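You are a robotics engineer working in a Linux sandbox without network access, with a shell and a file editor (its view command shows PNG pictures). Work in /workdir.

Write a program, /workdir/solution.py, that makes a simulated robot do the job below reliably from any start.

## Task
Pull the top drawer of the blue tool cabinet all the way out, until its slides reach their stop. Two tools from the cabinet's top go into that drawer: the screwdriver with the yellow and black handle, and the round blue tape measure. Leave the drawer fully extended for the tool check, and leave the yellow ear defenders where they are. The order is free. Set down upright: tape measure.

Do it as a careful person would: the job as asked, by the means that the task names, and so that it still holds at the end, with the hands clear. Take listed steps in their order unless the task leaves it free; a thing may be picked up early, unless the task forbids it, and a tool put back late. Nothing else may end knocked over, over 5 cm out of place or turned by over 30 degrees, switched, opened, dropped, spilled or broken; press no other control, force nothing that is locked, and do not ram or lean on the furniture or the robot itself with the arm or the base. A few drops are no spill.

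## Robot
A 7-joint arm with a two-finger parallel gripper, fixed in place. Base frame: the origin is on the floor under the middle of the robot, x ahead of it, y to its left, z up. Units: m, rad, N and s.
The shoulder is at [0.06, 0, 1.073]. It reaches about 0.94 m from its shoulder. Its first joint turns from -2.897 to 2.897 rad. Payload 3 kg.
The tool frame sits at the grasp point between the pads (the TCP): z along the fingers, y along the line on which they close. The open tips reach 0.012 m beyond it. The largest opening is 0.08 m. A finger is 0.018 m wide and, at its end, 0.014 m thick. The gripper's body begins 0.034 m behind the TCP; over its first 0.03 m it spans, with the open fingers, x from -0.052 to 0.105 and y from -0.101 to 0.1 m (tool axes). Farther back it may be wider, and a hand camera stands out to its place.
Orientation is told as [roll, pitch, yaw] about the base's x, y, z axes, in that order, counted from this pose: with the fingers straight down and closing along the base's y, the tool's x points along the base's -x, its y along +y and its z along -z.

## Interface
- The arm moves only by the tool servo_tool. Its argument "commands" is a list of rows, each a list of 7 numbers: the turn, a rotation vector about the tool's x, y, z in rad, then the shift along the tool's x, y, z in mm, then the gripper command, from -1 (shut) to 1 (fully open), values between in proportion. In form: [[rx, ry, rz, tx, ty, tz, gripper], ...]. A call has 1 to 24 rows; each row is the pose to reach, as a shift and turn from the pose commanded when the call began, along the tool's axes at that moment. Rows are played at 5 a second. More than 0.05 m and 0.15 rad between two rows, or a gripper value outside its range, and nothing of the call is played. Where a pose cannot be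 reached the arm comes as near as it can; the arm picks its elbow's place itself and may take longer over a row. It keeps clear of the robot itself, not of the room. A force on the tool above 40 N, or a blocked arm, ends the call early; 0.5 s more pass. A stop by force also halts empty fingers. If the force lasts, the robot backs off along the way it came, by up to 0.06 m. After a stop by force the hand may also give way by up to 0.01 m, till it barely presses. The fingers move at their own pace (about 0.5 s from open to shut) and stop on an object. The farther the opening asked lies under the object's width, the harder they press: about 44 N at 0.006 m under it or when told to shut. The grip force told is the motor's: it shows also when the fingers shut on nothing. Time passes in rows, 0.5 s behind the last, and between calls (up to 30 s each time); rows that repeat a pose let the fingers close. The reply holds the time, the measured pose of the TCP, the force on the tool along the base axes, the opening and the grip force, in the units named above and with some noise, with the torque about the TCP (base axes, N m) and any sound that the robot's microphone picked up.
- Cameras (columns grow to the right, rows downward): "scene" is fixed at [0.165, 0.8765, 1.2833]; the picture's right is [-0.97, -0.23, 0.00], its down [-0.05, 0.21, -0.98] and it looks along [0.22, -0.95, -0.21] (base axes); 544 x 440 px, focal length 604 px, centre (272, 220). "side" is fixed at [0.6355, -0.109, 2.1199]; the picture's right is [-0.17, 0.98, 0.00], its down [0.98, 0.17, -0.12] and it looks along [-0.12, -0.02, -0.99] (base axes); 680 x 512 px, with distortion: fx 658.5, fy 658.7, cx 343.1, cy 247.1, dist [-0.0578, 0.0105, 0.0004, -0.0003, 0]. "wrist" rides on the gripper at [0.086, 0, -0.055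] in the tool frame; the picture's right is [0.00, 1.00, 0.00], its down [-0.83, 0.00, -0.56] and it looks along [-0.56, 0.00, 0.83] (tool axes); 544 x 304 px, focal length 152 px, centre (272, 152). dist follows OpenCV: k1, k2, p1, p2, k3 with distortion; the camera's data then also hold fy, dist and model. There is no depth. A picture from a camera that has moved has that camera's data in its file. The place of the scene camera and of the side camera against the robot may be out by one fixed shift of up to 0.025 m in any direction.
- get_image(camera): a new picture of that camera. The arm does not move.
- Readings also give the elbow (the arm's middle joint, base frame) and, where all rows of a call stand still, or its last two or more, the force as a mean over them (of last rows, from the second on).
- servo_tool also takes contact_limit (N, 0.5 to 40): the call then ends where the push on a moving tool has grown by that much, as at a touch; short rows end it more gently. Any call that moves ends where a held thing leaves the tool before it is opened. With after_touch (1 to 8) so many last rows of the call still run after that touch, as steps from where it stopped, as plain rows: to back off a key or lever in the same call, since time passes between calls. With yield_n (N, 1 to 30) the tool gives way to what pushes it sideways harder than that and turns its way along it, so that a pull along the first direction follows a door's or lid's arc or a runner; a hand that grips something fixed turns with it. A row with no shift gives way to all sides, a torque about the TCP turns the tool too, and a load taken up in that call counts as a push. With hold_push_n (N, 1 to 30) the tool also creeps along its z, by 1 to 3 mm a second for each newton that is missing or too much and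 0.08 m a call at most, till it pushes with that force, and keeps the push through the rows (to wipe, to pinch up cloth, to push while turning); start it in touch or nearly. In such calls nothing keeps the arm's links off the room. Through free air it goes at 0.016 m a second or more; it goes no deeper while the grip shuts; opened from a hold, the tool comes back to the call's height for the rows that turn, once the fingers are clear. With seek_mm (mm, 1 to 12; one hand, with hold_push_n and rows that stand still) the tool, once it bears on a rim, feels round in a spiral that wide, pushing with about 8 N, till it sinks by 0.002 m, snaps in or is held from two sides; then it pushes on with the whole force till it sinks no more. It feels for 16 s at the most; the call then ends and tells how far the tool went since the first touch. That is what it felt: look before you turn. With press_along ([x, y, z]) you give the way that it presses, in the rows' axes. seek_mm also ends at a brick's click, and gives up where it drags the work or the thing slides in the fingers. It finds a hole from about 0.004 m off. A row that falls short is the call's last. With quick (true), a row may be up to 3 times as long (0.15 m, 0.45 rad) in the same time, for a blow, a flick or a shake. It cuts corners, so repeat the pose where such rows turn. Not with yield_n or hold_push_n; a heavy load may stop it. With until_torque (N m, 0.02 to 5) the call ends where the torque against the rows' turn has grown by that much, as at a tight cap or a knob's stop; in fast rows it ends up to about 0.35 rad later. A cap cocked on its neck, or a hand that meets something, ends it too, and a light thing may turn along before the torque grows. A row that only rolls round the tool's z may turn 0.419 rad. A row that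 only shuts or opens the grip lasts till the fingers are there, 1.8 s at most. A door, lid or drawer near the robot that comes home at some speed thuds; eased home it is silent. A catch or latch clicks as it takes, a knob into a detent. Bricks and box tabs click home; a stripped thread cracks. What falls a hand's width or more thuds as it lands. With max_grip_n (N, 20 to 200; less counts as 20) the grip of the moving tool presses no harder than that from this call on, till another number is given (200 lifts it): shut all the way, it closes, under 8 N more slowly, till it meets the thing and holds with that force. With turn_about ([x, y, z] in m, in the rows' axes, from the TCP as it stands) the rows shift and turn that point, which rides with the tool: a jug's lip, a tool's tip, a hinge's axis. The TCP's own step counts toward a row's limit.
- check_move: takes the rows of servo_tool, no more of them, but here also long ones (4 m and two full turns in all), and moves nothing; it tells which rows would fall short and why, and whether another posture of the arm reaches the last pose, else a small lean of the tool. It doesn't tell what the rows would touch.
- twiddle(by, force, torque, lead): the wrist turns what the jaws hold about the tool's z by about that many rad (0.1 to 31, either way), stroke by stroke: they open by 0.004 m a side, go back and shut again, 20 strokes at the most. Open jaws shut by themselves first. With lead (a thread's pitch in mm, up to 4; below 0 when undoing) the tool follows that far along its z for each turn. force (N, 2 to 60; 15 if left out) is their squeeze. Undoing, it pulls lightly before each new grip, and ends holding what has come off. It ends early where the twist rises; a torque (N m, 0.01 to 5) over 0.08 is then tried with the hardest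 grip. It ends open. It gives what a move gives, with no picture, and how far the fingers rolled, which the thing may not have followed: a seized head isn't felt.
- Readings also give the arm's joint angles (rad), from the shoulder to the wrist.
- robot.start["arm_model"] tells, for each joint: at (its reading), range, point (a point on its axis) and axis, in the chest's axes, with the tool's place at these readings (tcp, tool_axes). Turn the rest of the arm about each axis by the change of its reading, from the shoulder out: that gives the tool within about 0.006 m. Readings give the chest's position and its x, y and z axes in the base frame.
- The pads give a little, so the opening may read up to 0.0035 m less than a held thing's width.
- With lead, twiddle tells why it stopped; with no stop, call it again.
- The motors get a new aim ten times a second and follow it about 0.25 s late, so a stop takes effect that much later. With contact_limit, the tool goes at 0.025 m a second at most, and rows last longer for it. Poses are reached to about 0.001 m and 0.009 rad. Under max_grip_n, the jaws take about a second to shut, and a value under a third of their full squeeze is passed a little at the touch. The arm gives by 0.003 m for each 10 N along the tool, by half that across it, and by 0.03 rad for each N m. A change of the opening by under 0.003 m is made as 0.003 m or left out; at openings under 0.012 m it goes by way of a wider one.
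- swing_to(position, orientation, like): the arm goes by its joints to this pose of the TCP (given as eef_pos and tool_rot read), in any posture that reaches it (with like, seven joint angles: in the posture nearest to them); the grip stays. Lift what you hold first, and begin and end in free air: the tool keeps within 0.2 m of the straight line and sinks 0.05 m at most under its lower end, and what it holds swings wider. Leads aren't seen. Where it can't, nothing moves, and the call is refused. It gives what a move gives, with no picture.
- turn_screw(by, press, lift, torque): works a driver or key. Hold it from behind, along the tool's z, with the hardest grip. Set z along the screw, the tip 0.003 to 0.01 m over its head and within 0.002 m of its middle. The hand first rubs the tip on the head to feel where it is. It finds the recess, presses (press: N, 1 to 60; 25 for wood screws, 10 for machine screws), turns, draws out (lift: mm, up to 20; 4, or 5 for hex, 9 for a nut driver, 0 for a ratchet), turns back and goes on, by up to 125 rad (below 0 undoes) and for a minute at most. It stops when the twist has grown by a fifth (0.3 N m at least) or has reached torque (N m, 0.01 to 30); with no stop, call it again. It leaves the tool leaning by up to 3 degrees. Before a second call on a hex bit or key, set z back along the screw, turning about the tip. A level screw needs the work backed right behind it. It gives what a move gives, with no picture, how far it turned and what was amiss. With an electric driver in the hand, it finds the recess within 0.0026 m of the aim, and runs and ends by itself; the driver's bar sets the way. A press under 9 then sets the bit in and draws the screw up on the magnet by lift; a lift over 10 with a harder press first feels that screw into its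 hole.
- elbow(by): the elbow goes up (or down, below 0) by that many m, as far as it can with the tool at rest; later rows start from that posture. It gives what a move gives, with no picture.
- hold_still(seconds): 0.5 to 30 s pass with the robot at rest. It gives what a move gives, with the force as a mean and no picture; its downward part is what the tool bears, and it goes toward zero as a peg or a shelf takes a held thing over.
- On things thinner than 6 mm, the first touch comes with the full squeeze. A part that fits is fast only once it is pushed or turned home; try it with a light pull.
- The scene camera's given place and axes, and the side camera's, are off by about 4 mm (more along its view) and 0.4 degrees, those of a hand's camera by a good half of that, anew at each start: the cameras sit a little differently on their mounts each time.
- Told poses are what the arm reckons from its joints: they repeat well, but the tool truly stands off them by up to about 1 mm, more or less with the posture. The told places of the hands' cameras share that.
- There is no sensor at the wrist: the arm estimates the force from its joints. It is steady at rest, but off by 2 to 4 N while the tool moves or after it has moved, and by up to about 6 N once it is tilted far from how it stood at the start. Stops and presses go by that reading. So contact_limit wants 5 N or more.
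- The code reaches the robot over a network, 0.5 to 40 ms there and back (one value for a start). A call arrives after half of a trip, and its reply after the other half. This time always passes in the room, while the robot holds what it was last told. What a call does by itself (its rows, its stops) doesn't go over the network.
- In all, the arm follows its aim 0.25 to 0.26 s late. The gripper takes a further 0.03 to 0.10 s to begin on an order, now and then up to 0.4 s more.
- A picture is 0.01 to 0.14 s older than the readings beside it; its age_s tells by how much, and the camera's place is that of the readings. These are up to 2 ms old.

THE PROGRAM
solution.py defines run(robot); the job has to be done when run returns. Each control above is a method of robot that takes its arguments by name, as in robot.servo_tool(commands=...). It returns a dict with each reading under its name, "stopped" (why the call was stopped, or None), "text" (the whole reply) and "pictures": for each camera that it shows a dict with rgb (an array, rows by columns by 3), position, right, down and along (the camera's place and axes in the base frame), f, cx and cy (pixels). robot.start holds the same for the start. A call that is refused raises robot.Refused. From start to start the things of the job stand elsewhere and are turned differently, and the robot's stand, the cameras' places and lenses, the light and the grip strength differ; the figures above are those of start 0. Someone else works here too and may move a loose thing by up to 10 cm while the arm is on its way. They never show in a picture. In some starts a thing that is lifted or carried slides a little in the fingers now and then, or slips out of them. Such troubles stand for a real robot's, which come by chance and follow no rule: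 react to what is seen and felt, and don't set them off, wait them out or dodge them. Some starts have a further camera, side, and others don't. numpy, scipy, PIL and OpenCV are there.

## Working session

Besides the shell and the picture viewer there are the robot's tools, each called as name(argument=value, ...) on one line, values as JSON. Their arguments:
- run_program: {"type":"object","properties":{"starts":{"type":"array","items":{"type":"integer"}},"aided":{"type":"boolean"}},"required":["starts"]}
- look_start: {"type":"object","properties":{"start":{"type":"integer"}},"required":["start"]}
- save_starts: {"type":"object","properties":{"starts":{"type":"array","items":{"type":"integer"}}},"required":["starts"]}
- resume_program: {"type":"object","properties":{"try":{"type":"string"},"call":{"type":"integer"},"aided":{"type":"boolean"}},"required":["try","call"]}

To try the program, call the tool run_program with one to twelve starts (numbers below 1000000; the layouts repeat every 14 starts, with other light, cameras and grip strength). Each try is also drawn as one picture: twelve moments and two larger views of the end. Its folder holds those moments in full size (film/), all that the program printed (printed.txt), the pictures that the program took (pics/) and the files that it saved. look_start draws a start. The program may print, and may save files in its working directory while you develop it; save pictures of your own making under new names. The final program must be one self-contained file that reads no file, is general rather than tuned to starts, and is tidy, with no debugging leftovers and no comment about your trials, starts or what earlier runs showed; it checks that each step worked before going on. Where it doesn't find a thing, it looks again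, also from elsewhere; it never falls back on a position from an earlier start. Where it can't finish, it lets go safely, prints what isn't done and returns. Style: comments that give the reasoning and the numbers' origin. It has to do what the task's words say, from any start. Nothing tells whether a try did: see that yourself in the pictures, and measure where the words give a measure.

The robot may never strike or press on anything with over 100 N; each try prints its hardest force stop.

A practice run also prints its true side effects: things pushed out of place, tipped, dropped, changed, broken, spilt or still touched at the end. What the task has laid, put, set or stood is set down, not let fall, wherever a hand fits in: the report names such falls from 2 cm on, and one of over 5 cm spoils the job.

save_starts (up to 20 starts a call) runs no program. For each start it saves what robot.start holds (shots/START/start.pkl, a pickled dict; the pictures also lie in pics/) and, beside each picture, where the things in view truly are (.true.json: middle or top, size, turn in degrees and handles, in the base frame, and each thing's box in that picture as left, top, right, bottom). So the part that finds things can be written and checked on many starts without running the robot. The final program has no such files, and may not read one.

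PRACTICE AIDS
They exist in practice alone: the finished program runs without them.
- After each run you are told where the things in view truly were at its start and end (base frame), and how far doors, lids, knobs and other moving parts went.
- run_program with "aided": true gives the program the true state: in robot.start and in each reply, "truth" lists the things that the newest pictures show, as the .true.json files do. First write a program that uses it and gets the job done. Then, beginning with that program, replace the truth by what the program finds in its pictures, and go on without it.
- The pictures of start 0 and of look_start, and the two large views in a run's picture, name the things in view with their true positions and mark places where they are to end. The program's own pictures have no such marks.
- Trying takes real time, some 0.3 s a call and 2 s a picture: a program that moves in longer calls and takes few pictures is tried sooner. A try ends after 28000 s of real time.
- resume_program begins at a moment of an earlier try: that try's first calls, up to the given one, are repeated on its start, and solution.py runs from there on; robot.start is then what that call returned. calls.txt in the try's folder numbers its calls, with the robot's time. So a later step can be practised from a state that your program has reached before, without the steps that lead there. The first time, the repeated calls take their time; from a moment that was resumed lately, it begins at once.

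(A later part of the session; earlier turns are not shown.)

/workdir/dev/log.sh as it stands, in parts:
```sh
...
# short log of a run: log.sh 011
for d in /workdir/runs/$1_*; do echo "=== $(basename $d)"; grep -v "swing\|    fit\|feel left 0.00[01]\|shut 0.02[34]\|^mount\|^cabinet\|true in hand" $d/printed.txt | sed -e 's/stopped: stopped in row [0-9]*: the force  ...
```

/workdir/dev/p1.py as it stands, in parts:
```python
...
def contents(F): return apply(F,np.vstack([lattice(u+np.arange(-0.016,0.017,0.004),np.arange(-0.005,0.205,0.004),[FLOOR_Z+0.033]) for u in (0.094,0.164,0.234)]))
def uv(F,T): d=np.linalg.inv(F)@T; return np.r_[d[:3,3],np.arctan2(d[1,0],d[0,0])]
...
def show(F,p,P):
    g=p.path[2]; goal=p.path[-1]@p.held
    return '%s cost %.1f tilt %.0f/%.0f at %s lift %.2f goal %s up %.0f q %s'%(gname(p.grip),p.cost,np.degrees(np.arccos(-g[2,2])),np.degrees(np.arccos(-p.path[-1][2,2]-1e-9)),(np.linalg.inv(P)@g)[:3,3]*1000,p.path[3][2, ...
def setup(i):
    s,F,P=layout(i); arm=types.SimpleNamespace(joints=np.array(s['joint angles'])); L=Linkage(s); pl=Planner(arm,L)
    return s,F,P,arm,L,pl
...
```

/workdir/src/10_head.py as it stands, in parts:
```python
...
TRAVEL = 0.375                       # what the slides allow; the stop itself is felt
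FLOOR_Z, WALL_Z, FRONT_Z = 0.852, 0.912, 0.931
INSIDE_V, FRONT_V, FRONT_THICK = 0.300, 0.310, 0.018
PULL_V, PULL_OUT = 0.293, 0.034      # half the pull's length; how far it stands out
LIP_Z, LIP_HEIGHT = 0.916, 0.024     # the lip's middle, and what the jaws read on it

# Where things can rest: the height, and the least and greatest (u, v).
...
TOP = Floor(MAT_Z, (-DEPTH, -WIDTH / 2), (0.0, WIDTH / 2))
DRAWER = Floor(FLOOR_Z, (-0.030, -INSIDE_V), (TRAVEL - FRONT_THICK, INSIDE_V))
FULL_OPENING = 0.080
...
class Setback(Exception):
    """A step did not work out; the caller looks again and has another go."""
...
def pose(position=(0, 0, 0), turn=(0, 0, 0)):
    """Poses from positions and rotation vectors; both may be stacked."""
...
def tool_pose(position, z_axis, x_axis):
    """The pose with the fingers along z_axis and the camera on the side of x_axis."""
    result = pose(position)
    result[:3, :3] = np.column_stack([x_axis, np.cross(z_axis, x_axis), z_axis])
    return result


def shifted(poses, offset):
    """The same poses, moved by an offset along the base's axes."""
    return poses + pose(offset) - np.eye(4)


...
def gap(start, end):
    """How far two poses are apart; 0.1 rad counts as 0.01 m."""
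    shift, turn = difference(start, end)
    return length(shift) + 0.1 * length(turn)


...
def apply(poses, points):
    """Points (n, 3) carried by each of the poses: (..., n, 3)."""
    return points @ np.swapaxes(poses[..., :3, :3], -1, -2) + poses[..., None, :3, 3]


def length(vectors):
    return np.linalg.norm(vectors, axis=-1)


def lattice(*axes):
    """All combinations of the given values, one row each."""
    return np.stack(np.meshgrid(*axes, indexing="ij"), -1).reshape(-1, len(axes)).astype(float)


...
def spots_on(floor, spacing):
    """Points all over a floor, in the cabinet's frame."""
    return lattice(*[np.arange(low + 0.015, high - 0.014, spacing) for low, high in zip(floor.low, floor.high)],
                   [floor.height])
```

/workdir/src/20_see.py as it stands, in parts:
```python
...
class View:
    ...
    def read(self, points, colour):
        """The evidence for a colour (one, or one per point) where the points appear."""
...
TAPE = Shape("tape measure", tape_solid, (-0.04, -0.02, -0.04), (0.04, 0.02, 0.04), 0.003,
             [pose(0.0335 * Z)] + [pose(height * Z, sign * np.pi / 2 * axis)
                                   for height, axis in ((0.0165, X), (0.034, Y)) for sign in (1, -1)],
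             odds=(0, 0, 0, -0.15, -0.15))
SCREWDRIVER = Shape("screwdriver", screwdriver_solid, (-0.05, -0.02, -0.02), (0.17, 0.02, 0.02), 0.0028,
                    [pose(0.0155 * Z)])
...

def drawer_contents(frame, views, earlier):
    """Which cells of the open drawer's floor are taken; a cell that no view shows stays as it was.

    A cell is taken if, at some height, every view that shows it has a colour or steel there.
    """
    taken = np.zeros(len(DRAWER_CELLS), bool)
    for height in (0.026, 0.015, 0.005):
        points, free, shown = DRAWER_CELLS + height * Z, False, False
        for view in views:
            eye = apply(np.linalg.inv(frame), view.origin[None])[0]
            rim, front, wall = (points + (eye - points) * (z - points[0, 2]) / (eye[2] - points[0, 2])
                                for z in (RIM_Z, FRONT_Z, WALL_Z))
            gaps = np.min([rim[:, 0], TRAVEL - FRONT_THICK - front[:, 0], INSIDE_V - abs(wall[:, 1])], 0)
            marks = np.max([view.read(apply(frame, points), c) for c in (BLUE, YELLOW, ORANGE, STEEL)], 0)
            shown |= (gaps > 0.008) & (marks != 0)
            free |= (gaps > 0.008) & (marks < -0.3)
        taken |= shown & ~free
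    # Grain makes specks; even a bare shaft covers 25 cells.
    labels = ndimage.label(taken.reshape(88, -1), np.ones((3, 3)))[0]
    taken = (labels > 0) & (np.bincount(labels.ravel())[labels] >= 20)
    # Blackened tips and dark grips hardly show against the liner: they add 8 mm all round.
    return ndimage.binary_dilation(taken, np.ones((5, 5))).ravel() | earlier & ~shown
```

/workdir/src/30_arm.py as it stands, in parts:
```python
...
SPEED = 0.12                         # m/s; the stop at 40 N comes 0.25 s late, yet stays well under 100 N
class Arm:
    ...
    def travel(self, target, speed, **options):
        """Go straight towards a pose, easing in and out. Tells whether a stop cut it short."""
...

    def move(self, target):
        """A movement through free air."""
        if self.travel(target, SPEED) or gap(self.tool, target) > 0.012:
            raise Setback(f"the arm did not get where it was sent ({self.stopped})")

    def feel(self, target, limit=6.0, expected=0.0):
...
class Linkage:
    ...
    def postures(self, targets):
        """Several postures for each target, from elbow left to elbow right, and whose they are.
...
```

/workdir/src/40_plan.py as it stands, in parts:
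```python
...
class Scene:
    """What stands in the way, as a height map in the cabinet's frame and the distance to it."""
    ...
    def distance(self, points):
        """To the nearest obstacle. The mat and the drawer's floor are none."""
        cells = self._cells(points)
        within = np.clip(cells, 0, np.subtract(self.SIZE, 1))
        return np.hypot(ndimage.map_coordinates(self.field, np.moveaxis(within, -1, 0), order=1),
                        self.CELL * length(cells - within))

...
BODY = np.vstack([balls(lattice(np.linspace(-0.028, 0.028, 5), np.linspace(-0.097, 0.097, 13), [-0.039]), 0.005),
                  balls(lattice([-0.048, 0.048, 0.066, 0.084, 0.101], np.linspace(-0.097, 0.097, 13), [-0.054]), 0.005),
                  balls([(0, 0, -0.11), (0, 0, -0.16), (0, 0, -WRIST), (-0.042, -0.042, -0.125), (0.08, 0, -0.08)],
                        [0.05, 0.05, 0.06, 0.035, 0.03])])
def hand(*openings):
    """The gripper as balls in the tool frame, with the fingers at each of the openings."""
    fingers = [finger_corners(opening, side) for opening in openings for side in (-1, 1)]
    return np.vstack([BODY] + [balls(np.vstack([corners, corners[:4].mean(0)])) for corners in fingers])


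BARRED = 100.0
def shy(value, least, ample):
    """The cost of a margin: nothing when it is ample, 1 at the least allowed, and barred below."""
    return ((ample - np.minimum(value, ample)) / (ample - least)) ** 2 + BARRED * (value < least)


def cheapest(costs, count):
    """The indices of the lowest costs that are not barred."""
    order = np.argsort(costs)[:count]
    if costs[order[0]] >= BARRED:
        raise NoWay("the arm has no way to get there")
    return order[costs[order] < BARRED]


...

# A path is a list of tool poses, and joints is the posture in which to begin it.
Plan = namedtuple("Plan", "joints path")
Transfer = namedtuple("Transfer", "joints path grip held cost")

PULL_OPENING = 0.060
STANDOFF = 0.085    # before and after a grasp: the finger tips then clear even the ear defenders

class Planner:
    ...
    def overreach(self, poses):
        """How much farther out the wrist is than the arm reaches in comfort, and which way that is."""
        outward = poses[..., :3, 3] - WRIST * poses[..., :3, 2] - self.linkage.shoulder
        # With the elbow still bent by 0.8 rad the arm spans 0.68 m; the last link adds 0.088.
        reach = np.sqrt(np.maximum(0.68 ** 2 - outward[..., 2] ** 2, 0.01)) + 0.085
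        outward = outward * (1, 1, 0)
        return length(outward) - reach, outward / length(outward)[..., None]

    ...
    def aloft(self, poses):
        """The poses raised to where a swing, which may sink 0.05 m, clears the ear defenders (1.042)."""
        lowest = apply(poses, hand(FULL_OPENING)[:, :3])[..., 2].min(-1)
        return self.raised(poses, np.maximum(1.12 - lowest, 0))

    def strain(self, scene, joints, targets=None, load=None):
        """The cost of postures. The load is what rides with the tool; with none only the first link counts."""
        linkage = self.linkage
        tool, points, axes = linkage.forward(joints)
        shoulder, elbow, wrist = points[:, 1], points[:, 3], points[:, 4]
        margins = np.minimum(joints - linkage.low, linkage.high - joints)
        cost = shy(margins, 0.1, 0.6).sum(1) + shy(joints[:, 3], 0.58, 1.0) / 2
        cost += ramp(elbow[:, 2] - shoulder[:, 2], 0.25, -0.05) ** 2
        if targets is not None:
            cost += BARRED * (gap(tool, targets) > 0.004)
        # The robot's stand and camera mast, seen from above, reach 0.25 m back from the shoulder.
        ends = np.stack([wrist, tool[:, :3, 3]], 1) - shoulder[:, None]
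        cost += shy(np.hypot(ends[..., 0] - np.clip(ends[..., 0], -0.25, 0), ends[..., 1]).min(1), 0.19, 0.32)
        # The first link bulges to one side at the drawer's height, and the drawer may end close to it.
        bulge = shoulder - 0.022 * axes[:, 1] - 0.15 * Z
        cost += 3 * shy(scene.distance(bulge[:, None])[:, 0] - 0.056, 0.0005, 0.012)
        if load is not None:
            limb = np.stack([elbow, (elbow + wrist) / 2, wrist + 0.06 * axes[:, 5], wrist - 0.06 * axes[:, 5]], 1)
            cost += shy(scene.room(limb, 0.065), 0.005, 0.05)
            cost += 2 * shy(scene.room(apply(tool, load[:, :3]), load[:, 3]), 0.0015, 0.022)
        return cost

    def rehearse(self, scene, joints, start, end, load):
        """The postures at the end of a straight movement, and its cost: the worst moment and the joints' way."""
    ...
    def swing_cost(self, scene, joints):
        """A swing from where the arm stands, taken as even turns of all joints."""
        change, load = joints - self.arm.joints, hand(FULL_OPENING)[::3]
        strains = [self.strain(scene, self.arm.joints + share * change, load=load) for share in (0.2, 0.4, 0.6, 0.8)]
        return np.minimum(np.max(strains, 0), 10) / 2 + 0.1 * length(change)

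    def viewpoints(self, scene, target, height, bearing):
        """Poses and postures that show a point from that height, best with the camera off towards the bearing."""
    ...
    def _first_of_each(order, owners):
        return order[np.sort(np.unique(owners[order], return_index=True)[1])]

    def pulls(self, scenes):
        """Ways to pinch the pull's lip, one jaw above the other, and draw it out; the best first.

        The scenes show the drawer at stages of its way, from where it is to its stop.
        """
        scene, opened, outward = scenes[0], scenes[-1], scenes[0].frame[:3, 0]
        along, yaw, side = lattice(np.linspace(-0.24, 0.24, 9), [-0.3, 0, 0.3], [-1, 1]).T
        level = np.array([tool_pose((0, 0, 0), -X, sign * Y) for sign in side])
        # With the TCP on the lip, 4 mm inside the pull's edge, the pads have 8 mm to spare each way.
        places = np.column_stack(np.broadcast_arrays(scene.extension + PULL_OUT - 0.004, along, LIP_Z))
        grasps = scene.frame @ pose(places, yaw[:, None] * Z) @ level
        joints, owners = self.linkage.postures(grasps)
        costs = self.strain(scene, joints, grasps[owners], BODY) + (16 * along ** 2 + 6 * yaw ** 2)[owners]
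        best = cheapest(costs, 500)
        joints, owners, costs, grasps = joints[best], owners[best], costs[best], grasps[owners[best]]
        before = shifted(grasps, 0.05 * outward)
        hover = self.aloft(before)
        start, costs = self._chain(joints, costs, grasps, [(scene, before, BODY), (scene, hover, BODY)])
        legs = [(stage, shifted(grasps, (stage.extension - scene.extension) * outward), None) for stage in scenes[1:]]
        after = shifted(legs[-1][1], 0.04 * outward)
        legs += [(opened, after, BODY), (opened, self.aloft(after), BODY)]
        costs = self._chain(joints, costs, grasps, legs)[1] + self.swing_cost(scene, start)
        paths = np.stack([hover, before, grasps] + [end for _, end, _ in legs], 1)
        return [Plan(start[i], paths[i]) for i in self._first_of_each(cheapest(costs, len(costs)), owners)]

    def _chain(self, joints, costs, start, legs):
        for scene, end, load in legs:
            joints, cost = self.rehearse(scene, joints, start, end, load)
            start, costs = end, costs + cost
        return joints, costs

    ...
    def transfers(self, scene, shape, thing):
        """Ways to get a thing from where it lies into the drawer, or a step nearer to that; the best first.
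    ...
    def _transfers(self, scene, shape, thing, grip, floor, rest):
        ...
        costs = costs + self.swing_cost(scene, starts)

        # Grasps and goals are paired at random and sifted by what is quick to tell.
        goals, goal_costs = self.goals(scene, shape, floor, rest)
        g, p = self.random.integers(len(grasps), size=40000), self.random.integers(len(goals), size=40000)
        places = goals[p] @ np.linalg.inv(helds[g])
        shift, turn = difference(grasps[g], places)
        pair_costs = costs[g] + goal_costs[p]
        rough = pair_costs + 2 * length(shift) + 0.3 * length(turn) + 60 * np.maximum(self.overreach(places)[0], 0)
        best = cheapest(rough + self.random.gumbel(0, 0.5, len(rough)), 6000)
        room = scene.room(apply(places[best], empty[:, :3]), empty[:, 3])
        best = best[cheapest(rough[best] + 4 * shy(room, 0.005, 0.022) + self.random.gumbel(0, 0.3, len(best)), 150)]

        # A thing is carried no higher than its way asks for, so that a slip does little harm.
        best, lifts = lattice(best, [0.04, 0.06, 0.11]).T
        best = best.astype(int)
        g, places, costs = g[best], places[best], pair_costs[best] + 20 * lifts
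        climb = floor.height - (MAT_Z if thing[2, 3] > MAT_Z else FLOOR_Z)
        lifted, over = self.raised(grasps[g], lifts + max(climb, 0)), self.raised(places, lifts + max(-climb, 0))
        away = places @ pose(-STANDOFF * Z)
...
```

```bash
cd /workdir && cat dev/ev.py && sh -c 'grep -h "stopped" runs/012_start1*/printed.txt | sed -e "s/stopped in row [0-9]*: the force on the tool changed by as much[^|]*/touch/" | head -40' | cut -c1-200; grep -v "swing\|    fit" runs/012_start106/printed.txt | cut -c1-260 | head -50
```

```text
import sys,glob,pickle,time,json
sys.path.insert(0,'/workdir/dev')
import numpy as np
G={}
exec(''.join(open(f).read() for f in sorted(glob.glob('/workdir/src/[1234]*.py'))),G); globals().update(G)
def view_of(c,opening=0.08,cal=True):
    ax=np.array([c['right'],c['down'],c['along']]); y=ax[0]; A=np.array([[0,1,0],[-0.827,0,-0.5623],[-0.5623,0,0.827]])
    R=ax.T@A; U,_,V=np.linalg.svd(R); R=U@V; T=np.eye(4); T[:3,:3]=R; T[:3,3]=c['position']-R@[0.0851,-0.0008,-0.0548]
    v=View(c,T,opening)
    if cal is False: return v
    return View(c,T,opening,camera_mount(v,opening) if cal is True else cal)
def true_frame(D):
    u=np.array(D['axis']);u/=np.linalg.norm(u);h=np.array(D['handles'][0])-u*(0.032+D['now']);h[2]=0
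    return pose(h,np.arctan2(u[1],u[0])*Z)
def err(F,T):
    d=np.linalg.inv(T)@F; return np.r_[d[:2,3]*1000,np.degrees(np.arctan2(d[1,0],d[0,0]))].round(1)
def spots_of(F,drawer=False):
    s=lattice(np.arange(-DEPTH+0.02,-0.015,0.01),np.arange(-0.32,0.325,0.01),[MAT_Z])
    if drawer: s=np.vstack([s,lattice(np.arange(0,0.345,0.01),np.arange(-0.28,0.285,0.01),[FLOOR_Z])])
    return apply(F,s)
  #20 stopped: touch| at [0.4251, 0.2345, 0.9157] F [0.6, 1.9, 2.8] open 0.0239
  #49 stopped: touch| at [0.4906, 0.127, 0.8949] F [-3.4, -1.7, -1.3] open 0.0319
  #79 stopped: touch| at [0.654, 0.0693, 0.8751] F [-3.1, -0.5, 0.1] open 0.0315
  #20 stopped: touch| at [0.216, 0.5195, 0.9164] F [3.8, 0.4, -1.9] open 0.0239
  #49 stopped: touch| at [0.3561, 0.2761, 0.8955] F [-0.4, 0.1, -1.6] open 0.032
  #83 stopped: stopped in row 3: the held thing left the tool; the commanded pose is now the measured one | at [0.8496, 0.059, 1.0211] F [-0.1, 0.9, -0.6] open 0.0
Setback: the arm did not get where it was sent (stopped in row 3: the held thing left the tool; the commanded pose is now the measured one); looking again.
  #118 stopped: stopped in row 10: the held thing left the tool; the commanded pose is now the measured one | at [0.8279, 0.0954, 1.0433] F [1.5, 0.1, 0.9] open 0.0
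Setback: the arm did not get where it was sent (stopped in row 10: the held thing left the tool; the commanded pose is now the measured one); looking again.
  #156 stopped: touch| at [0.56, 0.5763, 0.8723] F [-0.2, -0.1, 2.2] open 0.0328
  #20 stopped: touch| at [0.0834, 0.4615, 0.9154] F [4.5, -5.4, -0.9] open 0.0239
  #50 stopped: touch| at [0.2181, 0.4626, 0.8961] F [1.6, -1.8, -3.0] open 0.0319
  #80 stopped: touch| at [0.3498, 0.5809, 0.8705] F [2.3, 0.8, 0.7] open 0.0323
  #21 stopped: touch| at [0.1343, 0.3595, 0.9154] F [1.5, -3.5, -2.5] open 0.0239
  #25 stopped: stopped in row 1: the arm was blocked; the commanded pose is now the measured one | at [0.0932, 0.3585, 0.9149] F [1.0, -2.2, -1.4] open 0.0799
Setback: the arm did not get where it was sent (stopped in row 1: the arm was blocked; the commanded pose is now the measured one); looking again.
  #26 stopped: stopped in row 1: the arm was blocked; the commanded pose is now the measured one | at [0.0938, 0.3586, 0.9145] F [0.5, -2.1, -1.3] open 0.0799
Setback: the arm did not get where it was sent (stopped in row 1: the arm was blocked; the commanded pose is now the measured one); looking again.
  #20 stopped: touch| at [-0.0132, 0.4984, 0.9162] F [-1.9, 2.1, 1.0] open 0.0239
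  #49 stopped: touch| at [0.3292, 0.6787, 0.895] F [-0.7, -1.1, -2.5] open 0.032
  #79 stopped: touch| at [0.2078, 0.5922, 0.8697] F [0.1, -1.3, 1.2] open 0.0328
  #20 stopped: touch| at [0.1355, 0.41, 0.9161] F [3.6, 0.0, -0.6] open 0.0239
  #49 stopped: touch| at [0.4671, 0.4703, 0.8955] F [-1.0, -1.8, -1.0] open 0.0319
  #79 stopped: touch| at [0.3063, 0.516, 0.8723] F [-3.5, -2.5, 2.2] open 0.0329
  #20 stopped: touch| at [0.135, 0.4094, 0.916] F [1.9, 10.2, 0.2] open 0.0238
  #49 stopped: stopped in row 8: the held thing left the tool; the commanded pose is now the measured one | at [0.2684, 0.5604, 0.9312] F [-0.3, -0.2, 2.8] open 0.0
Setback: the arm did not get where it was sent (stopped in row 8: the held thing left the tool; the commanded pose is now the measured one); looking again.
  #78 stopped: touch| at [0.2542, 0.5733, 0.9018] F [0.1, -0.3, -1.3] open 0.0319
  #107 stopped: stopped in row 4: the held thing left the tool; the commanded pose is now the measured one | at [0.3976, 0.4981, 0.9729] F [0.6, -0.4, 1.5] open 0.0
Setback: the arm did not get where it was sent (stopped in row 4: the held thing left the tool; the commanded pose is now the measured one); looking again.
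  #20 stopped: touch| at [0.1361, 0.4605, 0.916] F [-0.5, -0.4, -0.8] open 0.0239
  #53 stopped: touch| at [0.8471, 0.0971, 1.0046] F [-1.1, 0.2, -1.9] open 0.0319
  #83 stopped: touch| at [0.4795, 0.4457, 0.8948] F [-0.4, 1.1, -1.5] open 0.0319
  #113 stopped: touch| at [0.3708, 0.5683, 0.8695] F [2.1, -1.4, 1.3] open 0.0328
  #20 stopped: touch| at [0.1346, 0.4114, 0.9154] F [5.0, 8.5, 0.3] open 0.0239
  #48 stopped: stopped in row 16: the held thing left the tool; the commanded pose is now the measured one | at [0.4614, 0.5319, 1.0619] F [-0.2, 0.1, 0.5] open 0.0
stopped in row 16: the held thing left the tool; the commanded pose is now the measured one
Setback: the arm did not get where it was sent (stopped in row 16: the held thing left the tool; the commanded pose is now the measured one); looking again.
  #73 stopped: stopped in row 4: the held thing left the tool; the commanded pose is now the measured one | at [0.4293, 0.5334, 0.9563] F [0.6, -1.3, 0.4] open 0.0
Setback: the arm did not get where it was sent (stopped in row 4: the held thing left the tool; the commanded pose is now the measured one); looking again.
mount [-0.4  1.6  0. ]
    search ['ear  0.58', 'scre 0.78', 'tape 0.41']
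cabinet [0.54  0.349] -179.72
#12 survey ext 0.0000 [0.54  0.349] {'ear defenders': ([0.737, 0.452, 1.001], 23), 'screwdriver': ([0.576, 0.099, 0.975], 90), 'tape measure': ([0.68, 0.178, 0.993], -145)} contents 13112 cpu 7
  #17 feel left 0.0012 {} [ 1.239  0.489 -0.246  2.241 -2.056  1.255  1.255]
  #18 shut 0.0238
  #20 stopped: stopped in row 6: the force on the tool changed by as much as was asked; the commanded pose now lies on the ro | at [0.135, 0.4094, 0.916] F [1.9, 10.2, 0.2] open 0.0238
  #20 feel left 0.0203 {'limit': 12, 'expected': 0.021} [ 1.662  0.407  0.244  2.403 -1.306  1.768  1.271]
    search ['ear  0.50', 'scre -0.15', 'scre 0.80', 'tape -1.00', 'tape 0.47']
#36 survey ext 0.3745 [0.54  0.349] {'ear defenders': ([0.738, 0.452, 1.001], 23), 'screwdriver': ([0.576, 0.099, 0.975], 90), 'tape measure': ([0.681, 0.177, 0.993], -147)} contents 1932 cpu 18
  #42 approach tape measure [0.679 0.177 0.993] corr [-1.563  0.312  0.   ] 2.7 dir [ 0.  0. -1.] at [ 0. -0. 10.] lift 0.04 w 0.032 cost 8.1 tilt 0/0 from [-0.1384, 0.1733, 0.9935, 0.622] goal [0.2702, -0.2094, 0.8855, 2.8748]
  #44 feel left 0.0007 {} [ 0.674  0.382 -0.445  1.773  0.188  1.026 -0.463]
  #45 shut 0.0322
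  #49 stopped: stopped in row 8: the held thing left the tool; the commanded pose is now the measured one | at [0.2684, 0.5604, 0.9312] F [-0.3, -0.2, 2.8] open 0.0
Setback: the arm did not get where it was sent (stopped in row 8: the held thing left the tool; the commanded pose is now the measured one); looking again.
    search ['ear  0.55', 'scre -0.15', 'scre 0.79', 'tape 0.42', 'tape 0.06']
#65 survey ext 0.3745 [0.54  0.349] {'ear defenders': ([0.737, 0.452, 1.001], 23), 'screwdriver': ([0.576, 0.099, 0.975], 90), 'tape measure': ([0.272, 0.568, 0.885], -18)} contents 1860 cpu 32
  #71 approach tape measure [0.273 0.568 0.885] corr [0.227 0.026 0.   ] 2.7 dir [-0.    -0.12  -0.993] at [-0.     1.915 15.885] lift 0.06 w 0.032 cost 6.4 tilt 7/0 from [0.2662, -0.2203, 0.8855, 2.8685] goal [0.285, -0.225, 0.8855, 2.8744]
  #73 feel left 0.0008 {} [ 1.164  0.452  0.054  1.876 -0.042  0.939 -1.632]
  #74 shut 0.0322
  #78 stopped: stopped in row 8: the force on the tool changed by as much as was asked; the commanded pose now lies on the ro | at [0.2542, 0.5733, 0.9018] F [0.1, -0.3, -1.3] open 0.0319
  #78 feel left 0.0253 {'expected': 0.028} [ 1.189  0.389  0.058  2.005 -0.037  0.749 -1.607]
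    search ['ear  0.56', 'scre -0.13', 'scre 0.79', 'tape 0.45', 'tape 0.06']
#94 survey ext 0.3745 [0.54  0.349] {'ear defenders': ([0.737, 0.453, 1.001], 23), 'screwdriver': ([0.576, 0.098, 0.975], 90), 'tape measure': ([0.253, 0.574, 0.885], -17)} contents 2034 cpu 46
  #100 approach screwdriver [0.576 0.1   0.975] corr [-0.266  1.86   0.   ] -0.4 dir [-0.     0.238 -0.971] at [ 6.    -1.902  7.771] lift 0.04 w 0.032 cost 11.5 tilt 14/0 from [-0.0342, 0.2497, 0.9755, -1.5763] goal [0.1351, -0.1497, 0.8675, -0.0055]
  #102 feel left 0.0003 {} [ 0.297  0.168 -0.112  2.051  0.07   1.154 -1.424]
  #103 shut 0.0333
  #107 stopped: stopped in row 4: the held thing left the tool; the commanded pose is now the measured one | at [0.3976, 0.4981, 0.9729] F [0.6, -0.4, 1.5] open 0.0
Setback: the arm did not get where it was sent (stopped in row 4: the held thing left the tool; the commanded pose is now the measured one); looking again.
    search ['ear  0.57', 'scre 0.81', 'scre -0.03', 'tape 0.45', 'tape -0.13 LYING']
#123 survey ext 0.3745 [0.54  0.349] {'ear defenders': ([0.737, 0.453, 1.001], 23), 'screwdriver': ([0.405, 0.491, 0.867], -174), 'tape measure': ([0.253, 0.574, 0.885], -18)} contents 2048 cpu 57
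Setback: the arm has no way to get there; looking again.
    search ['ear  0.56', 'scre 0.81', 'scre 0.01', 'tape 0.43', 'tape -0.14 LYING']
#135 survey ext 0.3745 [0.54  0.349] {'ear defenders': ([0.737, 0.451, 1.001], 22), 'screwdriver': ([0.405, 0.492, 0.867], -174), 'tape measure': ([0.253, 0.574, 0.885], -17)} contents 2168 cpu 66
Setback: the arm has no way to get there; looking again.
    search ['ear  0.54', 'scre 0.80', 'scre -0.04', 'tape 0.43', 'tape -0.15 LYING']
#147 survey ext 0.3745 [0.54 0.35] {'ear defenders': ([0.738, 0.453, 1.001], 23), 'screwdriver': ([0.405, 0.492, 0.867], -174), 'tape measure': ([0.253, 0.574, 0.885], -18)} contents 2131 cpu 75
Setback: the arm has no way to get there; looking again.
    search ['ear  0.57', 'scre 0.81', 'scre 0.01', 'tape 0.44', 'tape -0.15 LYING']
#159 survey ext 0.3745 [0.54 0.35] {'ear defenders': ([0.738, 0.452, 1.001], 22), 'screwdriver': ([0.405, 0.492, 0.867], -174), 'tape measure': ([0.253, 0.574, 0.885], -18)} contents 2202 cpu 84
Done: the drawer is out at its stop, with the screwdriver and the upright tape measure in it.
```

```bash
cd /workdir && cp -r src dev/src_v4 && python - <<'EOF'
import re
def sub(path, old, new):
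    s=open(path).read(); assert s.count(old)==1, (path, old, s.count(old)); open(path,'w').write(s.replace(old,new))

sub('src/10_head.py','''LIP_Z, LIP_HEIGHT = 0.916, 0.024     # the lip's middle, and what the jaws read on it
''','''LIP_Z = 0.916                        # the lip's middle
''')

# planner
sub('src/40_plan.py','''# A path is a list of tool poses, and joints is the posture in which to begin it.
''','''# Holds on the drawer. pose: the tool's, in the cabinet's frame, on the shut drawer; goal: how far it is drawn.
Hold = namedtuple("Hold", "pose width opening body goal")
# A shut drawer offers only the lip, to a level hand. With the TCP 4 mm inside the pull's edge,
# the pads have 8 mm to spare each way. Near the robot that hold cramps the arm, so as soon as
# there is room the hand comes from above and pinches the front and its pull together.
BY_LIP = Hold(tool_pose((PULL_OUT - 0.004, 0, LIP_Z), -X, Y), 0.024, 0.060, BODY, 0.18)
BY_FRONT = Hold(tool_pose(((PULL_OUT - FRONT_THICK) / 2, 0, FRONT_Z - 0.009), -Z, Y), 0.054, FULL_OPENING,
                hand(FULL_OPENING), TRAVEL)

# A path is a list of tool poses, and joints is the posture in which to begin it.
''')
sub('src/40_plan.py','''PULL_OPENING = 0.060
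''','')
sub('src/40_plan.py','''        # The first link bulges to one side at the drawer's height, and the drawer may end close to it.
        bulge = shoulder - 0.022 * axes[:, 1] - 0.15 * Z
        cost += 3 * shy(scene.distance(bulge[:, None])[:, 0] - 0.056, 0.0005, 0.012)
''','''        cost += shy(self.turn_limit(scene) - joints[:, 0], 0.05, 0.3)
''')
sub('src/40_plan.py','''    def strain(self, scene, joints, targets=None, load=None):
''','''    def turn_limit(self, scene):
        """How far the first joint may turn to the left.

        At the drawer's height the first link bulges 0.083 m to the right, like two balls of
        0.036 m side by side, and the open drawer may end nearer to the robot than that.
        """
        x, y, _ = scene.frame[:3, 3] - self.linkage.shoulder
        angles = np.arctan2(y, x) + np.arange(-1, 3, 0.02)
        bulge = apply(pose(self.linkage.shoulder, angles[:, None] * Z), lattice([-0.02, 0.02], [-0.047], [-0.15]))
        return np.min(angles[scene.distance(bulge).min(-1) < 0.036 + 0.004], initial=np.inf)

    def strain(self, scene, joints, targets=None, load=None):
''')
s=open('src/40_plan.py').read()
a=s.index('    def pulls(self, scenes):'); b=s.index('    def _chain(')
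s=s[:a]+'''    def pulls(self, scenes, hold):
        """Ways to take the drawer by a hold and draw it out; the best first.

        The scenes show the drawer at stages of its way, from where it is to where it goes.
        """
        scene, opened, outward = scenes[0], scenes[-1], scenes[0].frame[:3, 0]
        along, lean, flip = lattice(np.linspace(-0.24, 0.24, 9), [-0.3, 0, 0.3], [0, np.pi]).T
        grasps = (scene.frame @ pose(scene.extension * X + along[:, None] * Y) @ hold.pose
                  @ pose(turn=lean[:, None] * Y) @ pose(turn=flip[:, None] * Z))
        joints, owners = self.linkage.postures(grasps)
        costs = self.strain(scene, joints, grasps[owners], hold.body) + (16 * along ** 2 + 6 * lean ** 2)[owners]
        best = cheapest(costs, 500)
        joints, owners, costs, grasps = joints[best], owners[best], costs[best], grasps[owners[best]]
        before = grasps @ pose(-0.05 * Z)
        hover = self.aloft(before)
        start, costs = self._chain(joints, costs, grasps, [(scene, before, hold.body), (scene, hover, hold.body)])
        legs = [(stage, shifted(grasps, (stage.extension - scene.extension) * outward), None) for stage in scenes[1:]]
        after = legs[-1][1] @ pose(-0.04 * Z)
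        legs += [(opened, after, hold.body), (opened, self.aloft(after), hold.body)]
        costs = self._chain(joints, costs, grasps, legs)[1] + self.swing_cost(scene, start)
        paths = np.stack([hover, before, grasps] + [end for _, end, _ in legs], 1)
        return [Plan(start[i], paths[i]) for i in self._first_of_each(cheapest(costs, len(costs)), owners)]

'''+s[b:]
open('src/40_plan.py','w').write(s)
sub('src/40_plan.py','''        rough = pair_costs + 2 * length(shift) + 0.3 * length(turn) + 60 * np.maximum(self.overreach(places)[0], 0)
''','''        rough = pair_costs + 2 * length(shift) + 0.3 * length(turn) + 60 * np.maximum(self.overreach(places)[0], 0)
        # Near a half turn, a small correction of the grasp would send the wrist the other way round.
        rough += BARRED * (length(turn) > 2.7)
''')

# arm
sub('src/30_arm.py','''    def move(self, target):
        """A movement through free air."""
        if self.travel(target, SPEED) or gap(self.tool, target) > 0.012:
            raise Setback(f"the arm did not get where it was sent ({self.stopped})")
''','''    def move(self, target, slack=0.012):
        """A movement through free air."""
        if self.travel(target, SPEED) or gap(self.tool, target) > slack:
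            raise Setback(f"the arm did not get where it was sent ({self.stopped})")
''')

# contents
sub('src/20_see.py','''def drawer_contents(frame, views, earlier):''','''def drawer_contents(frame, extension, views, earlier):''')
sub('src/20_see.py','''TRAVEL - FRONT_THICK - front[:, 0]''','''extension - FRONT_THICK - front[:, 0]''')
EOF
cat > dev/p4.py <<'EOF'
from p1 import *
for i in map(int,sys.argv[1:]):
    s,F,P,arm,L,pl=setup(i)
    pts=lambda ex=None:[apply(p,sh.fine.points) for sh,p in P.items() if sh is not ex]
    B=Scene(F,TRAVEL,np.vstack(pts())); A=Scene(F,0,np.vstack(pts()))
    x,y,_=F[:3,3]-L.shoulder
    print('==',i,'robot at',apply(np.linalg.inv(F),L.shoulder[None])[0].round(3).tolist(),'bearing %.2f limit %.2f'%(np.arctan2(y,x),pl.turn_limit(B)))
    c=apply(F,np.array([[0.16,0,FLOOR_Z]]))[0]; b=np.arctan2(*(L.shoulder-c)[1::-1])
    for hold,e0 in ((BY_LIP,0),(BY_FRONT,0.18),(BY_FRONT,0.36)):
        SS=[Scene(F,e,np.vstack(pts())) for e in np.linspace(e0,hold.goal,4)]
        arm.joints=pl.viewpoints(SS[0],c,0.35,b+0.6)[0][0]
        try:
            t2=time.time(); pu=pl.pulls(SS,hold); t3=time.time(); q=pu[0].joints[None]; p=pu[0].path; cs=[]
            for k in range(len(p)-1):
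                q,cc=pl.rehearse(SS[0] if k<2 else SS[-1],q,p[k][None],p[k+1][None],None); cs.append(cc[0])
                if k==4: qe=q[0]
            print(' pull',len(pu),round(t3-t2,1),uv(F,pu[0].path[2])[:3],'tilt %.2f'%np.arccos(-p[2][2,2]-1e-9),pu[0].joints,qe,'%.1f'%max(cs))
        except Setback as e: print(' pull',e)
    for turn in (-0.6,0.6,-1.5,1.5):
        for fl in (TOP,DRAWER):
            c=apply(F,spots_on(fl,0.01)).mean(0); b=np.arctan2(*(L.shoulder-c)[1::-1])
            try: vp=pl.viewpoints(B,c,0.35,b+turn); d=vp[0].path[0]; cam=apply(d,np.array([[0.085,0,-0.055]]))[0]-c; print('   view %.1f->%.1f (%.2f) q1 %.2f;'%(turn,(np.arctan2(cam[1],cam[0])-b+np.pi)%(2*np.pi)-np.pi,np.hypot(*cam[:2])/0.35,vp[0].joints[0]),end='')
            except Setback: print('   NOVIEW',end='')
    print()
    arm.joints=vp[0][0]
    for sh in (TAPE,SCREWDRIVER):
        t0=time.time(); S=Scene(F,TRAVEL,np.vstack(pts(sh)+[contents(F)]))
        tr=pl.transfers(S,sh,P[sh])
        print(' ',sh.name,uv(F,P[sh]),len(tr),round(time.time()-t0,1))
        if tr:
            p=tr[0]; print('    ',show(F,p,P[sh])); P[sh]=p.path[-1]@p.held
EOF
cd dev; nproc; for g in "0 1 2 3" "4 5 6" "7 8 9 10" "11 12 13"; do (OMP_NUM_THREADS=1 python p4.py $g > /tmp/p4_${g%% *}.txt 2>&1 &) ; done; sleep 75; cat /tmp/p4_0.txt /tmp/p4_4.txt /tmp/p4_7.txt /tmp/p4_11.txt
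```

```text
2
== 0 robot at [0.498, 0.308, 1.073] bearing -0.23 limit inf
 pull 30 1.0 [ 0.03 -0.12  0.92] tilt 1.57 [ 0.26 -0.12 -0.01  2.24 -1.87  1.12  0.61] [ 0.44  0.4   0.15  2.4  -1.79  1.55  1.22] 0.2
 pull 24 0.7 [ 0.19 -0.12  0.92] tilt 0.00 [ 0.16 -0.1  -0.    2.02  0.    1.22 -0.63] [ 0.35 -0.06  0.17  2.58  0.02  0.62 -0.28] 0.1
 pull 29 0.5 [ 0.37 -0.18  0.92] tilt 0.00 [ 0.53 -0.17 -0.    2.1   0.    1.21 -0.26] [ 0.54  0.09  0.01  2.38 -0.    0.67 -0.23] 0.1
   view -0.6->-0.4 (0.80) q1 -0.06;   view -0.6->-0.7 (0.45) q1 -0.13;   view 0.6->0.4 (0.80) q1 -0.31;   view 0.6->0.4 (0.45) q1 0.07;   view -1.5->-0.8 (0.80) q1 0.02;   view -1.5->-1.5 (0.45) q1 -0.69;   view 1.5->0.8 (0.80) q1 -0.39;   view 1.5->1.6 (0.45) q1 0.25;
  tape measure [-0.23  0.21  0.99 -1.55] 93 7.5
     BY_FACES cost 4.3 tilt 8/8 at [-1.31  0.    9.91] lift 0.04 goal [ 0.16 -0.15  0.89  0.26] up 1 q [-0.51  0.56 -0.29  1.14  0.29  1.47 -1.59]
  screwdriver [-0.24  0.1   0.97 -2.86] 65 3.7
     BY_HANDLE cost 7.3 tilt 8/8 at [-12.26   0.     1.98] lift 0.04 goal [ 0.12 -0.07  0.87 -1.83] up 1 q [-0.05  0.63 -0.71  1.17  0.42  1.34 -0.19]
== 1 robot at [0.48, 0.4, 1.073] bearing 0.69 limit inf
 pull 40 1.0 [ 0.03 -0.06  0.92] tilt 1.57 [ 1.11 -0.07 -0.01  2.18 -1.82  1.18  0.59] [ 1.29  0.45  0.14  2.31 -1.74  1.57  1.18] 0.2
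 pull 30 0.7 [ 0.19 -0.06  0.92] tilt 0.00 [ 1.01 -0.05  0.    1.96  0.    1.22 -0.57] [ 1.2   0.01  0.16  2.49 -0.    0.64 -0.21] 0.1
 pull 38 0.6 [ 0.37 -0.06  0.92] tilt 0.00 [ 1.33 -0.26  0.    2.2   0.    1.21 -0.24] [ 1.35  0.01  0.02  2.49 -0.    0.64 -0.21] 0.1
   view -0.6->-0.5 (0.80) q1 0.86;   view -0.6->-0.5 (0.45) q1 0.97;   view 0.6->0.7 (0.80) q1 0.53;   view 0.6->0.7 (0.45) q1 1.00;   view -1.5->-0.5 (0.80) q1 0.86;   view -1.5->-1.3 (0.45) q1 0.84;   view 1.5->0.7 (0.80) q1 0.53;   view 1.5->1.5 (0.45) q1 0.95;
  tape measure [-0.26  0.1   0.99 -3.07] 68 7.0
     BY_FACES cost 3.7 tilt 15/15 at [-2.59  0.    9.66] lift 0.04 goal [ 0.18 -0.15  0.89 -2.62] up 1 q [ 0.64  0.57 -0.34  1.2   0.11  1.15 -2.87]
  screwdriver [-0.15  0.3   0.98 -2.34] 2 2.0
     BY_HANDLE cost 11.4 tilt 15/15 at [21.29  0.    4.83] lift 0.04 goal [ 0.27 -0.04  0.87 -2.62] up 1 q [ 0.08  0.58  0.26  1.07 -0.26  1.74 -0.5 ]
== 2 robot at [0.497, 0.308, 1.073] bearing -0.23 limit 0.49
 pull 30 1.2 [ 0.03 -0.12  0.92] tilt 1.57 [ 0.27 -0.12 -0.01  2.24 -1.87  1.12  0.61] [ 0.44  0.4   0.15  2.4  -1.79  1.55  1.22] 0.2
 pull 23 0.9 [ 0.19 -0.12  0.92] tilt 0.00 [-0.05 -0.1   0.2   2.02  0.02  1.22 -0.64] [ 0.14 -0.06  0.38  2.58  0.04  0.62 -0.29] 0.1
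 pull 26 0.7 [ 0.37 -0.18  0.92] tilt 0.00 [ 0.06 -0.18  0.44  2.1   0.08  1.21 -0.32] [ 0.08  0.1   0.47  2.38 -0.08  0.67 -0.17] 0.1
   view -0.6->-0.4 (0.80) q1 -0.06;   view -0.6->-0.7 (0.45) q1 -0.37;   view 0.6->0.4 (0.80) q1 -0.30;   view 0.6->0.4 (0.45) q1 -0.12;   view -1.5->-0.8 (0.80) q1 -0.17;   view -1.5->-1.5 (0.45) q1 -0.69;   view 1.5->0.8 (0.80) q1 -0.59;   view 1.5->1.6 (0.45) q1 -0.00;
  tape measure [-0.07 -0.    0.99 -2.84] 93 7.3
     BY_FACES cost 3.0 tilt 0/0 at [ 0.  0. 10.] lift 0.04 goal [ 0.16 -0.13  0.89 -2.36] up 1 q [-0.28  0.27 -0.    1.56  0.    1.32 -2.93]
  screwdriver [-0.31  0.24  0.97 -1.29] 6 2.0
     BY_HANDLE cost 11.3 tilt 10/8 at [7.04 0.95 7.87] lift 0.04 goal [ 0.19 -0.06  0.87  0.52] up 1 q [-0.43  0.7  -0.4   0.95  0.16  1.38 -1.8 ]
== 3 robot at [0.148, 0.658, 1.073] bearing 0.56 limit inf
 pull 34 0.4 [0.03 0.12 0.92] tilt 1.57 [ 1.01  0.08  0.07  2.01 -1.43  1.83  0.54] [ 1.16  0.73  0.15  1.8  -1.21  1.92  1.04] 0.2
 pull 36 0.3 [0.19 0.   0.92] tilt 0.00 [ 0.85  0.32 -0.    1.48  0.    1.34  0.06] [ 1.08  0.61  0.06  1.57 -0.04  0.95  0.37] 0.1
 pull 36 0.3 [0.37 0.06 0.92] tilt 0.00 [ 0.92  0.25  0.24  1.59 -0.06  1.31  0.39] [ 0.96  0.46  0.22  1.84 -0.13  0.85  0.46] 0.1
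   view -0.6->-0.7 (0.80) q1 0.46;   view -0.6->-0.4 (0.45) q1 0.65;   view 0.6->0.5 (0.80) q1 0.10;   view 0.6->0.4 (0.45) q1 0.56;   view -1.5->-1.0 (0.80) q1 0.51;   view -1.5->-1.6 (0.45) q1 1.71;   view 1.5->0.9 (0.80) q1 0.03;   view 1.5->1.6 (0.45) q1 0.49;
  tape measure [-0.13  0.14  0.99  1.68] 124 3.2
     BY_FACES cost 4.0 tilt 8/8 at [1.31 0.   9.91] lift 0.04 goal [ 0.14 -0.12  0.89  1.57] up 1 q [ 0.25 -0.    0.    1.94  0.09  1.1  -0.67]
  screwdriver [-0.37  0.04  0.97  1.61] 6 0.9
     BY_HANDLE cost 8.6 tilt 8/8 at [6.26 0.   1.98] lift 0.04 goal [ 0.29 -0.06  0.87  3.14] up 1 q [ 0.24  0.78 -0.42  0.81  0.39  1.51 -0.87]
== 4 robot at [0.43, 0.4, 1.073] bearing 0.75 limit inf
 pull 38 1.0 [ 0.03 -0.06  0.92] tilt 1.57 [ 1.21 -0.13  0.01  2.25 -1.76  1.27  0.58] [ 1.38  0.44  0.16  2.32 -1.64  1.62  1.19] 0.2
 pull 33 0.6 [ 0.19 -0.06  0.92] tilt 0.00 [ 1.09 -0.12 -0.    2.05  0.    1.21 -0.48] [ 1.29 -0.01  0.18  2.52  0.    0.63 -0.1 ] 0.1
 pull 36 0.6 [ 0.37 -0.06  0.92] tilt 0.00 [ 1.24 -0.3   0.18  2.23  0.06  1.21 -0.18] [ 1.25 -0.01  0.22  2.52  0.    0.63 -0.1 ] 0.1
   view -0.6->-0.5 (0.80) q1 0.91;   view -0.6->-0.6 (0.45) q1 0.62;   view 0.6->0.6 (0.80) q1 0.56;   view 0.6->0.6 (0.45) q1 0.88;   view -1.5->-0.9 (0.80) q1 0.78;   view -1.5->-1.4 (0.45) q1 0.68;   view 1.5->1.0 (0.80) q1 0.30;   view 1.5->1.4 (0.45) q1 1.03;
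  tape measure [-0.32  0.2   0.99 -0.58] 61 7.8
     BY_FACES cost 4.0 tilt 15/15 at [2.59 0.   9.66] lift 0.04 goal [ 0.1  -0.18  0.89  0.26] up 1 q [ 0.55  0.56 -0.32  1.19 -0.03  1.24  0.87]
  screwdriver [-0.12  0.2   0.97 -1.06] 55 3.5
     BY_HANDLE cost 6.1 tilt 0/0 at [6. 0. 2.] lift 0.04 goal [ 0.22 -0.09  0.87 -3.14] up 1 q [ 0.82  0.08 -0.49  1.82  0.04  1.25 -1.75]
== 5 robot at [0.48, 0.3, 1.073] bearing 0.56 limit 0.72
 pull 30 1.0 [ 0.03 -0.12  0.92] tilt 1.57 [ 1.31 -0.18 -0.23  2.3  -1.87  1.18  0.6 ] [ 1.47  0.38 -0.06  2.43 -1.71  1.5   1.25] 0.2
 pull 22 0.6 [ 0.19 -0.18  0.92] tilt 0.00 [ 0.08  0.01  0.95  1.9  -0.01  1.23 -0.54] [ 0.3   0.13  1.06  2.42 -0.19  0.67 -0.07] 0.2
 pull 23 0.4 [ 0.37 -0.18  0.92] tilt 0.00 [ 0.2  -0.42  1.01  2.12  0.37  1.27 -0.52] [-0.57 -0.18  1.95  2.42  0.26  0.68 -0.39] 100.2
   view -0.6->-0.4 (0.80) q1 -0.27;   view -0.6->-0.8 (0.45) q1 -0.32;   view 0.6->0.8 (0.80) q1 -0.26;   view 0.6->0.8 (0.45) q1 -0.58;   view -1.5->-0.8 (0.80) q1 0.17;   view -1.5->-1.5 (0.45) q1 -0.28;   view 1.5->0.8 (0.80) q1 -0.26;   view 1.5->1.6 (0.45) q1 -0.61;
  tape measure [-0.06  0.07  0.99  1.88] 87 6.7
     BY_FACES cost 3.5 tilt 8/8 at [1.31 0.   9.91] lift 0.04 goal [ 0.15 -0.15  0.89 -3.14] up 1 q [ 0.13  0.09  0.22  1.8   0.12  1.25 -1.58]
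  screwdriver [-0.18  0.27  0.97 -2.67] 61 3.4
     BY_HANDLE cost 7.8 tilt 8/8 at [ 4.96 -0.    7.93] lift 0.04 goal [ 0.23 -0.07  0.87 -3.14] up 1 q [-0.87  0.43  1.08  1.61 -0.36  1.2  -0.22]
== 6 robot at [0.33, 0.5, 1.073] bearing 0.99 limit inf
 pull 46 0.9 [0.03 0.   0.92] tilt 1.57 [ 1.43 -0.08  0.04  2.2  -1.62  1.48  0.55] [ 1.6   0.53  0.17  2.17 -1.45  1.72  1.14] 0.2
 pull 45 0.7 [0.19 0.   0.92] tilt 0.00 [ 1.09 -0.13  0.2   2.05  0.03  1.21 -0.3 ] [ 1.31  0.1   0.37  2.38 -0.06  0.67  0.15] 0.1
 pull 46 0.7 [0.37 0.   0.92] tilt 0.00 [ 1.44 -0.18  0.19  2.11  0.04  1.21  0.05] [ 1.46  0.1   0.22  2.38 -0.03  0.67  0.13] 0.1
   view -0.6->-0.3 (0.45) q1 0.76;   view -0.6->-0.5 (0.45) q1 0.86;   view 0.6->0.4 (0.45) q1 0.68;   view 0.6->0.7 (0.45) q1 0.94;   view -1.5->-1.1 (0.80) q1 0.99;   view -1.5->-1.2 (0.45) q1 0.93;   view 1.5->0.8 (0.80) q1 0.50;   view 1.5->1.5 (0.45) q1 0.91;
  tape measure [-0.11 -0.08  0.99  0.66] 88 7.0
     BY_FACES cost 2.9 tilt 8/8 at [1.31 0.   9.91] lift 0.04 goal [ 0.16 -0.13  0.89  1.05] up 1 q [ 0.93  0.43 -0.    1.35 -0.04  1.24 -2.87]
  screwdriver [-0.2   0.09  0.97 -2.72] 17 2.2
     BY_HANDLE cost 6.9 tilt 15/15 at [ 4.71 -0.    4.83] lift 0.04 goal [ 0.26 -0.06  0.87 -3.14] up 1 q [ 0.46  0.14  0.24  1.81 -0.12  0.95 -2.82]
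== 11 robot at [0.248, 0.558, 1.073] bearing 0.37 limit inf
 pull 46 0.9 [0.03 0.06 0.92] tilt 1.57 [ 0.82 -0.09  0.06  2.21 -1.52  1.65  0.56] [ 0.98  0.57  0.17  2.09 -1.31  1.81  1.13] 0.2
 pull 46 0.8 [0.19 0.   0.92] tilt 0.00 [ 0.89  0.   -0.22  1.91  0.    1.23 -0.11] [ 1.11  0.27 -0.09  2.12  0.04  0.75  0.21] 0.1
 pull 46 0.7 [0.37 0.   0.92] tilt 0.00 [ 1.    0.03  0.    1.87 -0.    1.24  0.21] [ 1.02  0.27  0.01  2.12 -0.    0.75  0.24] 0.1
   view -0.6->-0.5 (0.45) q1 0.33;   view -0.6->-0.6 (0.45) q1 0.71;   view 0.6->0.3 (0.45) q1 0.24;   view 0.6->0.5 (0.45) q1 0.75;   view -1.5->-0.9 (0.45) q1 0.16;   view -1.5->-1.4 (0.45) q1 0.76;   view 1.5->1.1 (0.80) q1 0.01;   view 1.5->1.3 (0.45) q1 0.70;
  tape measure [-0.37  0.2   0.99 -0.73] 93 7.7
     BY_FACES cost 4.9 tilt 8/8 at [1.31 0.   9.91] lift 0.06 goal [ 0.12 -0.09  0.89  0.  ] up 1 q [-0.21  0.47 -0.    1.26 -0.13  1.38 -1.81]
  screwdriver [-0.1  -0.03  0.97  1.34] 59 3.6
     BY_HANDLE cost 5.5 tilt 8/8 at [6.26 0.   1.98] lift 0.04 goal [ 0.16 -0.21  0.87  1.31] up 1 q [-0.65  0.49  1.11  1.57 -0.44  1.23 -3.2 ]
== 12 robot at [0.49, 0.29, 1.073] bearing -1.04 limit -0.82
 pull 30 1.1 [ 0.03 -0.12  0.92] tilt 1.57 [-0.53 -0.18 -0.01  2.3  -1.88  1.12 -2.52] [-0.35  0.37  0.16  2.46 -1.78  1.56 -1.89] 0.3
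 pull 22 0.8 [ 0.19 -0.18  0.92] tilt 0.00 [-1.52 -0.01  0.94  1.91  0.01  1.23 -0.58] [-1.31  0.09  1.08  2.45 -0.13  0.65 -0.13] 0.2
 pull 23 0.6 [ 0.37 -0.18  0.92] tilt 0.00 [-1.37 -0.44  0.98  2.15  0.38  1.27 -0.56] [-2.03 -0.19  1.82  2.44  0.29  0.67 -0.44] 100.1
   view -0.6->-0.4 (0.80) q1 -1.27;   view -0.6->-0.7 (0.45) q1 -1.53;   view 0.6->0.4 (0.80) q1 -1.52;   view 0.6->0.8 (0.45) q1 -1.44;   view -1.5->-0.8 (0.80) q1 -1.18;   view -1.5->-1.5 (0.45) q1 -1.88;   view 1.5->0.8 (0.80) q1 -1.60;   view 1.5->1.6 (0.45) q1 -1.46;
  tape measure [-0.35  0.15  0.99 -1.5 ] 25 7.5
     BY_FACES cost 8.7 tilt 16/8 at [-1.31  2.36  9.63] lift 0.04 goal [ 0.15 -0.15  0.89  0.  ] up 1 q [-1.45  0.79  0.01  0.77  0.11  1.34 -1.54]
  screwdriver [-0.23  0.19  0.97 -0.44] 6 2.2
     BY_HANDLE cost 6.6 tilt 8/8 at [5.35 0.   4.96] lift 0.04 goal [ 0.11 -0.06  0.87 -0.26] up 1 q [-1.46  0.61  0.    1.    0.07  1.64  0.55]
== 13 robot at [0.43, 0.35, 1.073] bearing 0.68 limit 1.22
 pull 34 1.0 [ 0.03 -0.06  0.92] tilt 1.57 [ 1.17 -0.26  0.    2.39 -1.79  1.23  0.6 ] [ 1.35  0.36  0.19  2.48 -1.64  1.62  1.26] 0.3
 pull 25 0.6 [ 0.19 -0.12  0.92] tilt 0.00 [ 0.62 -0.11  0.46  2.02  0.05  1.22 -0.51] [ 0.83  0.02  0.64  2.48 -0.02  0.64 -0.08] 0.1
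 pull 28 0.4 [ 0.37 -0.12  0.92] tilt 0.00 [ 0.67 -0.35  0.69  2.19  0.23  1.23 -0.32] [ 0.62  0.03  0.85  2.48 -0.04  0.64 -0.07] 0.1
   view -0.6->-0.5 (0.45) q1 0.54;   view -0.6->-0.5 (0.45) q1 0.21;   view 0.6->0.3 (0.45) q1 0.46;   view 0.6->0.7 (0.45) q1 0.60;   view -1.5->-0.9 (0.80) q1 0.72;   view -1.5->-1.3 (0.45) q1 0.28;   view 1.5->1.1 (0.80) q1 0.23;   view 1.5->1.4 (0.45) q1 0.75;
  tape measure [-0.1   0.    0.99 -2.46] 88 7.0
     BY_FACES cost 3.0 tilt 0/0 at [-0. -0. 10.] lift 0.04 goal [ 0.16 -0.13  0.89 -2.62] up 1 q [ 0.58  0.23 -0.    1.6   0.    1.3  -0.1 ]
  screwdriver [-0.32  0.19  0.97 -0.1 ] 2 1.9
     BY_HANDLE cost 9.7 tilt 8/8 at [6.26 0.   1.98] lift 0.04 goal [ 0.2  -0.06  0.87  0.52] up 1 q [ 0.45  0.55 -0.31  1.19  0.13  1.3  -2.88]
```

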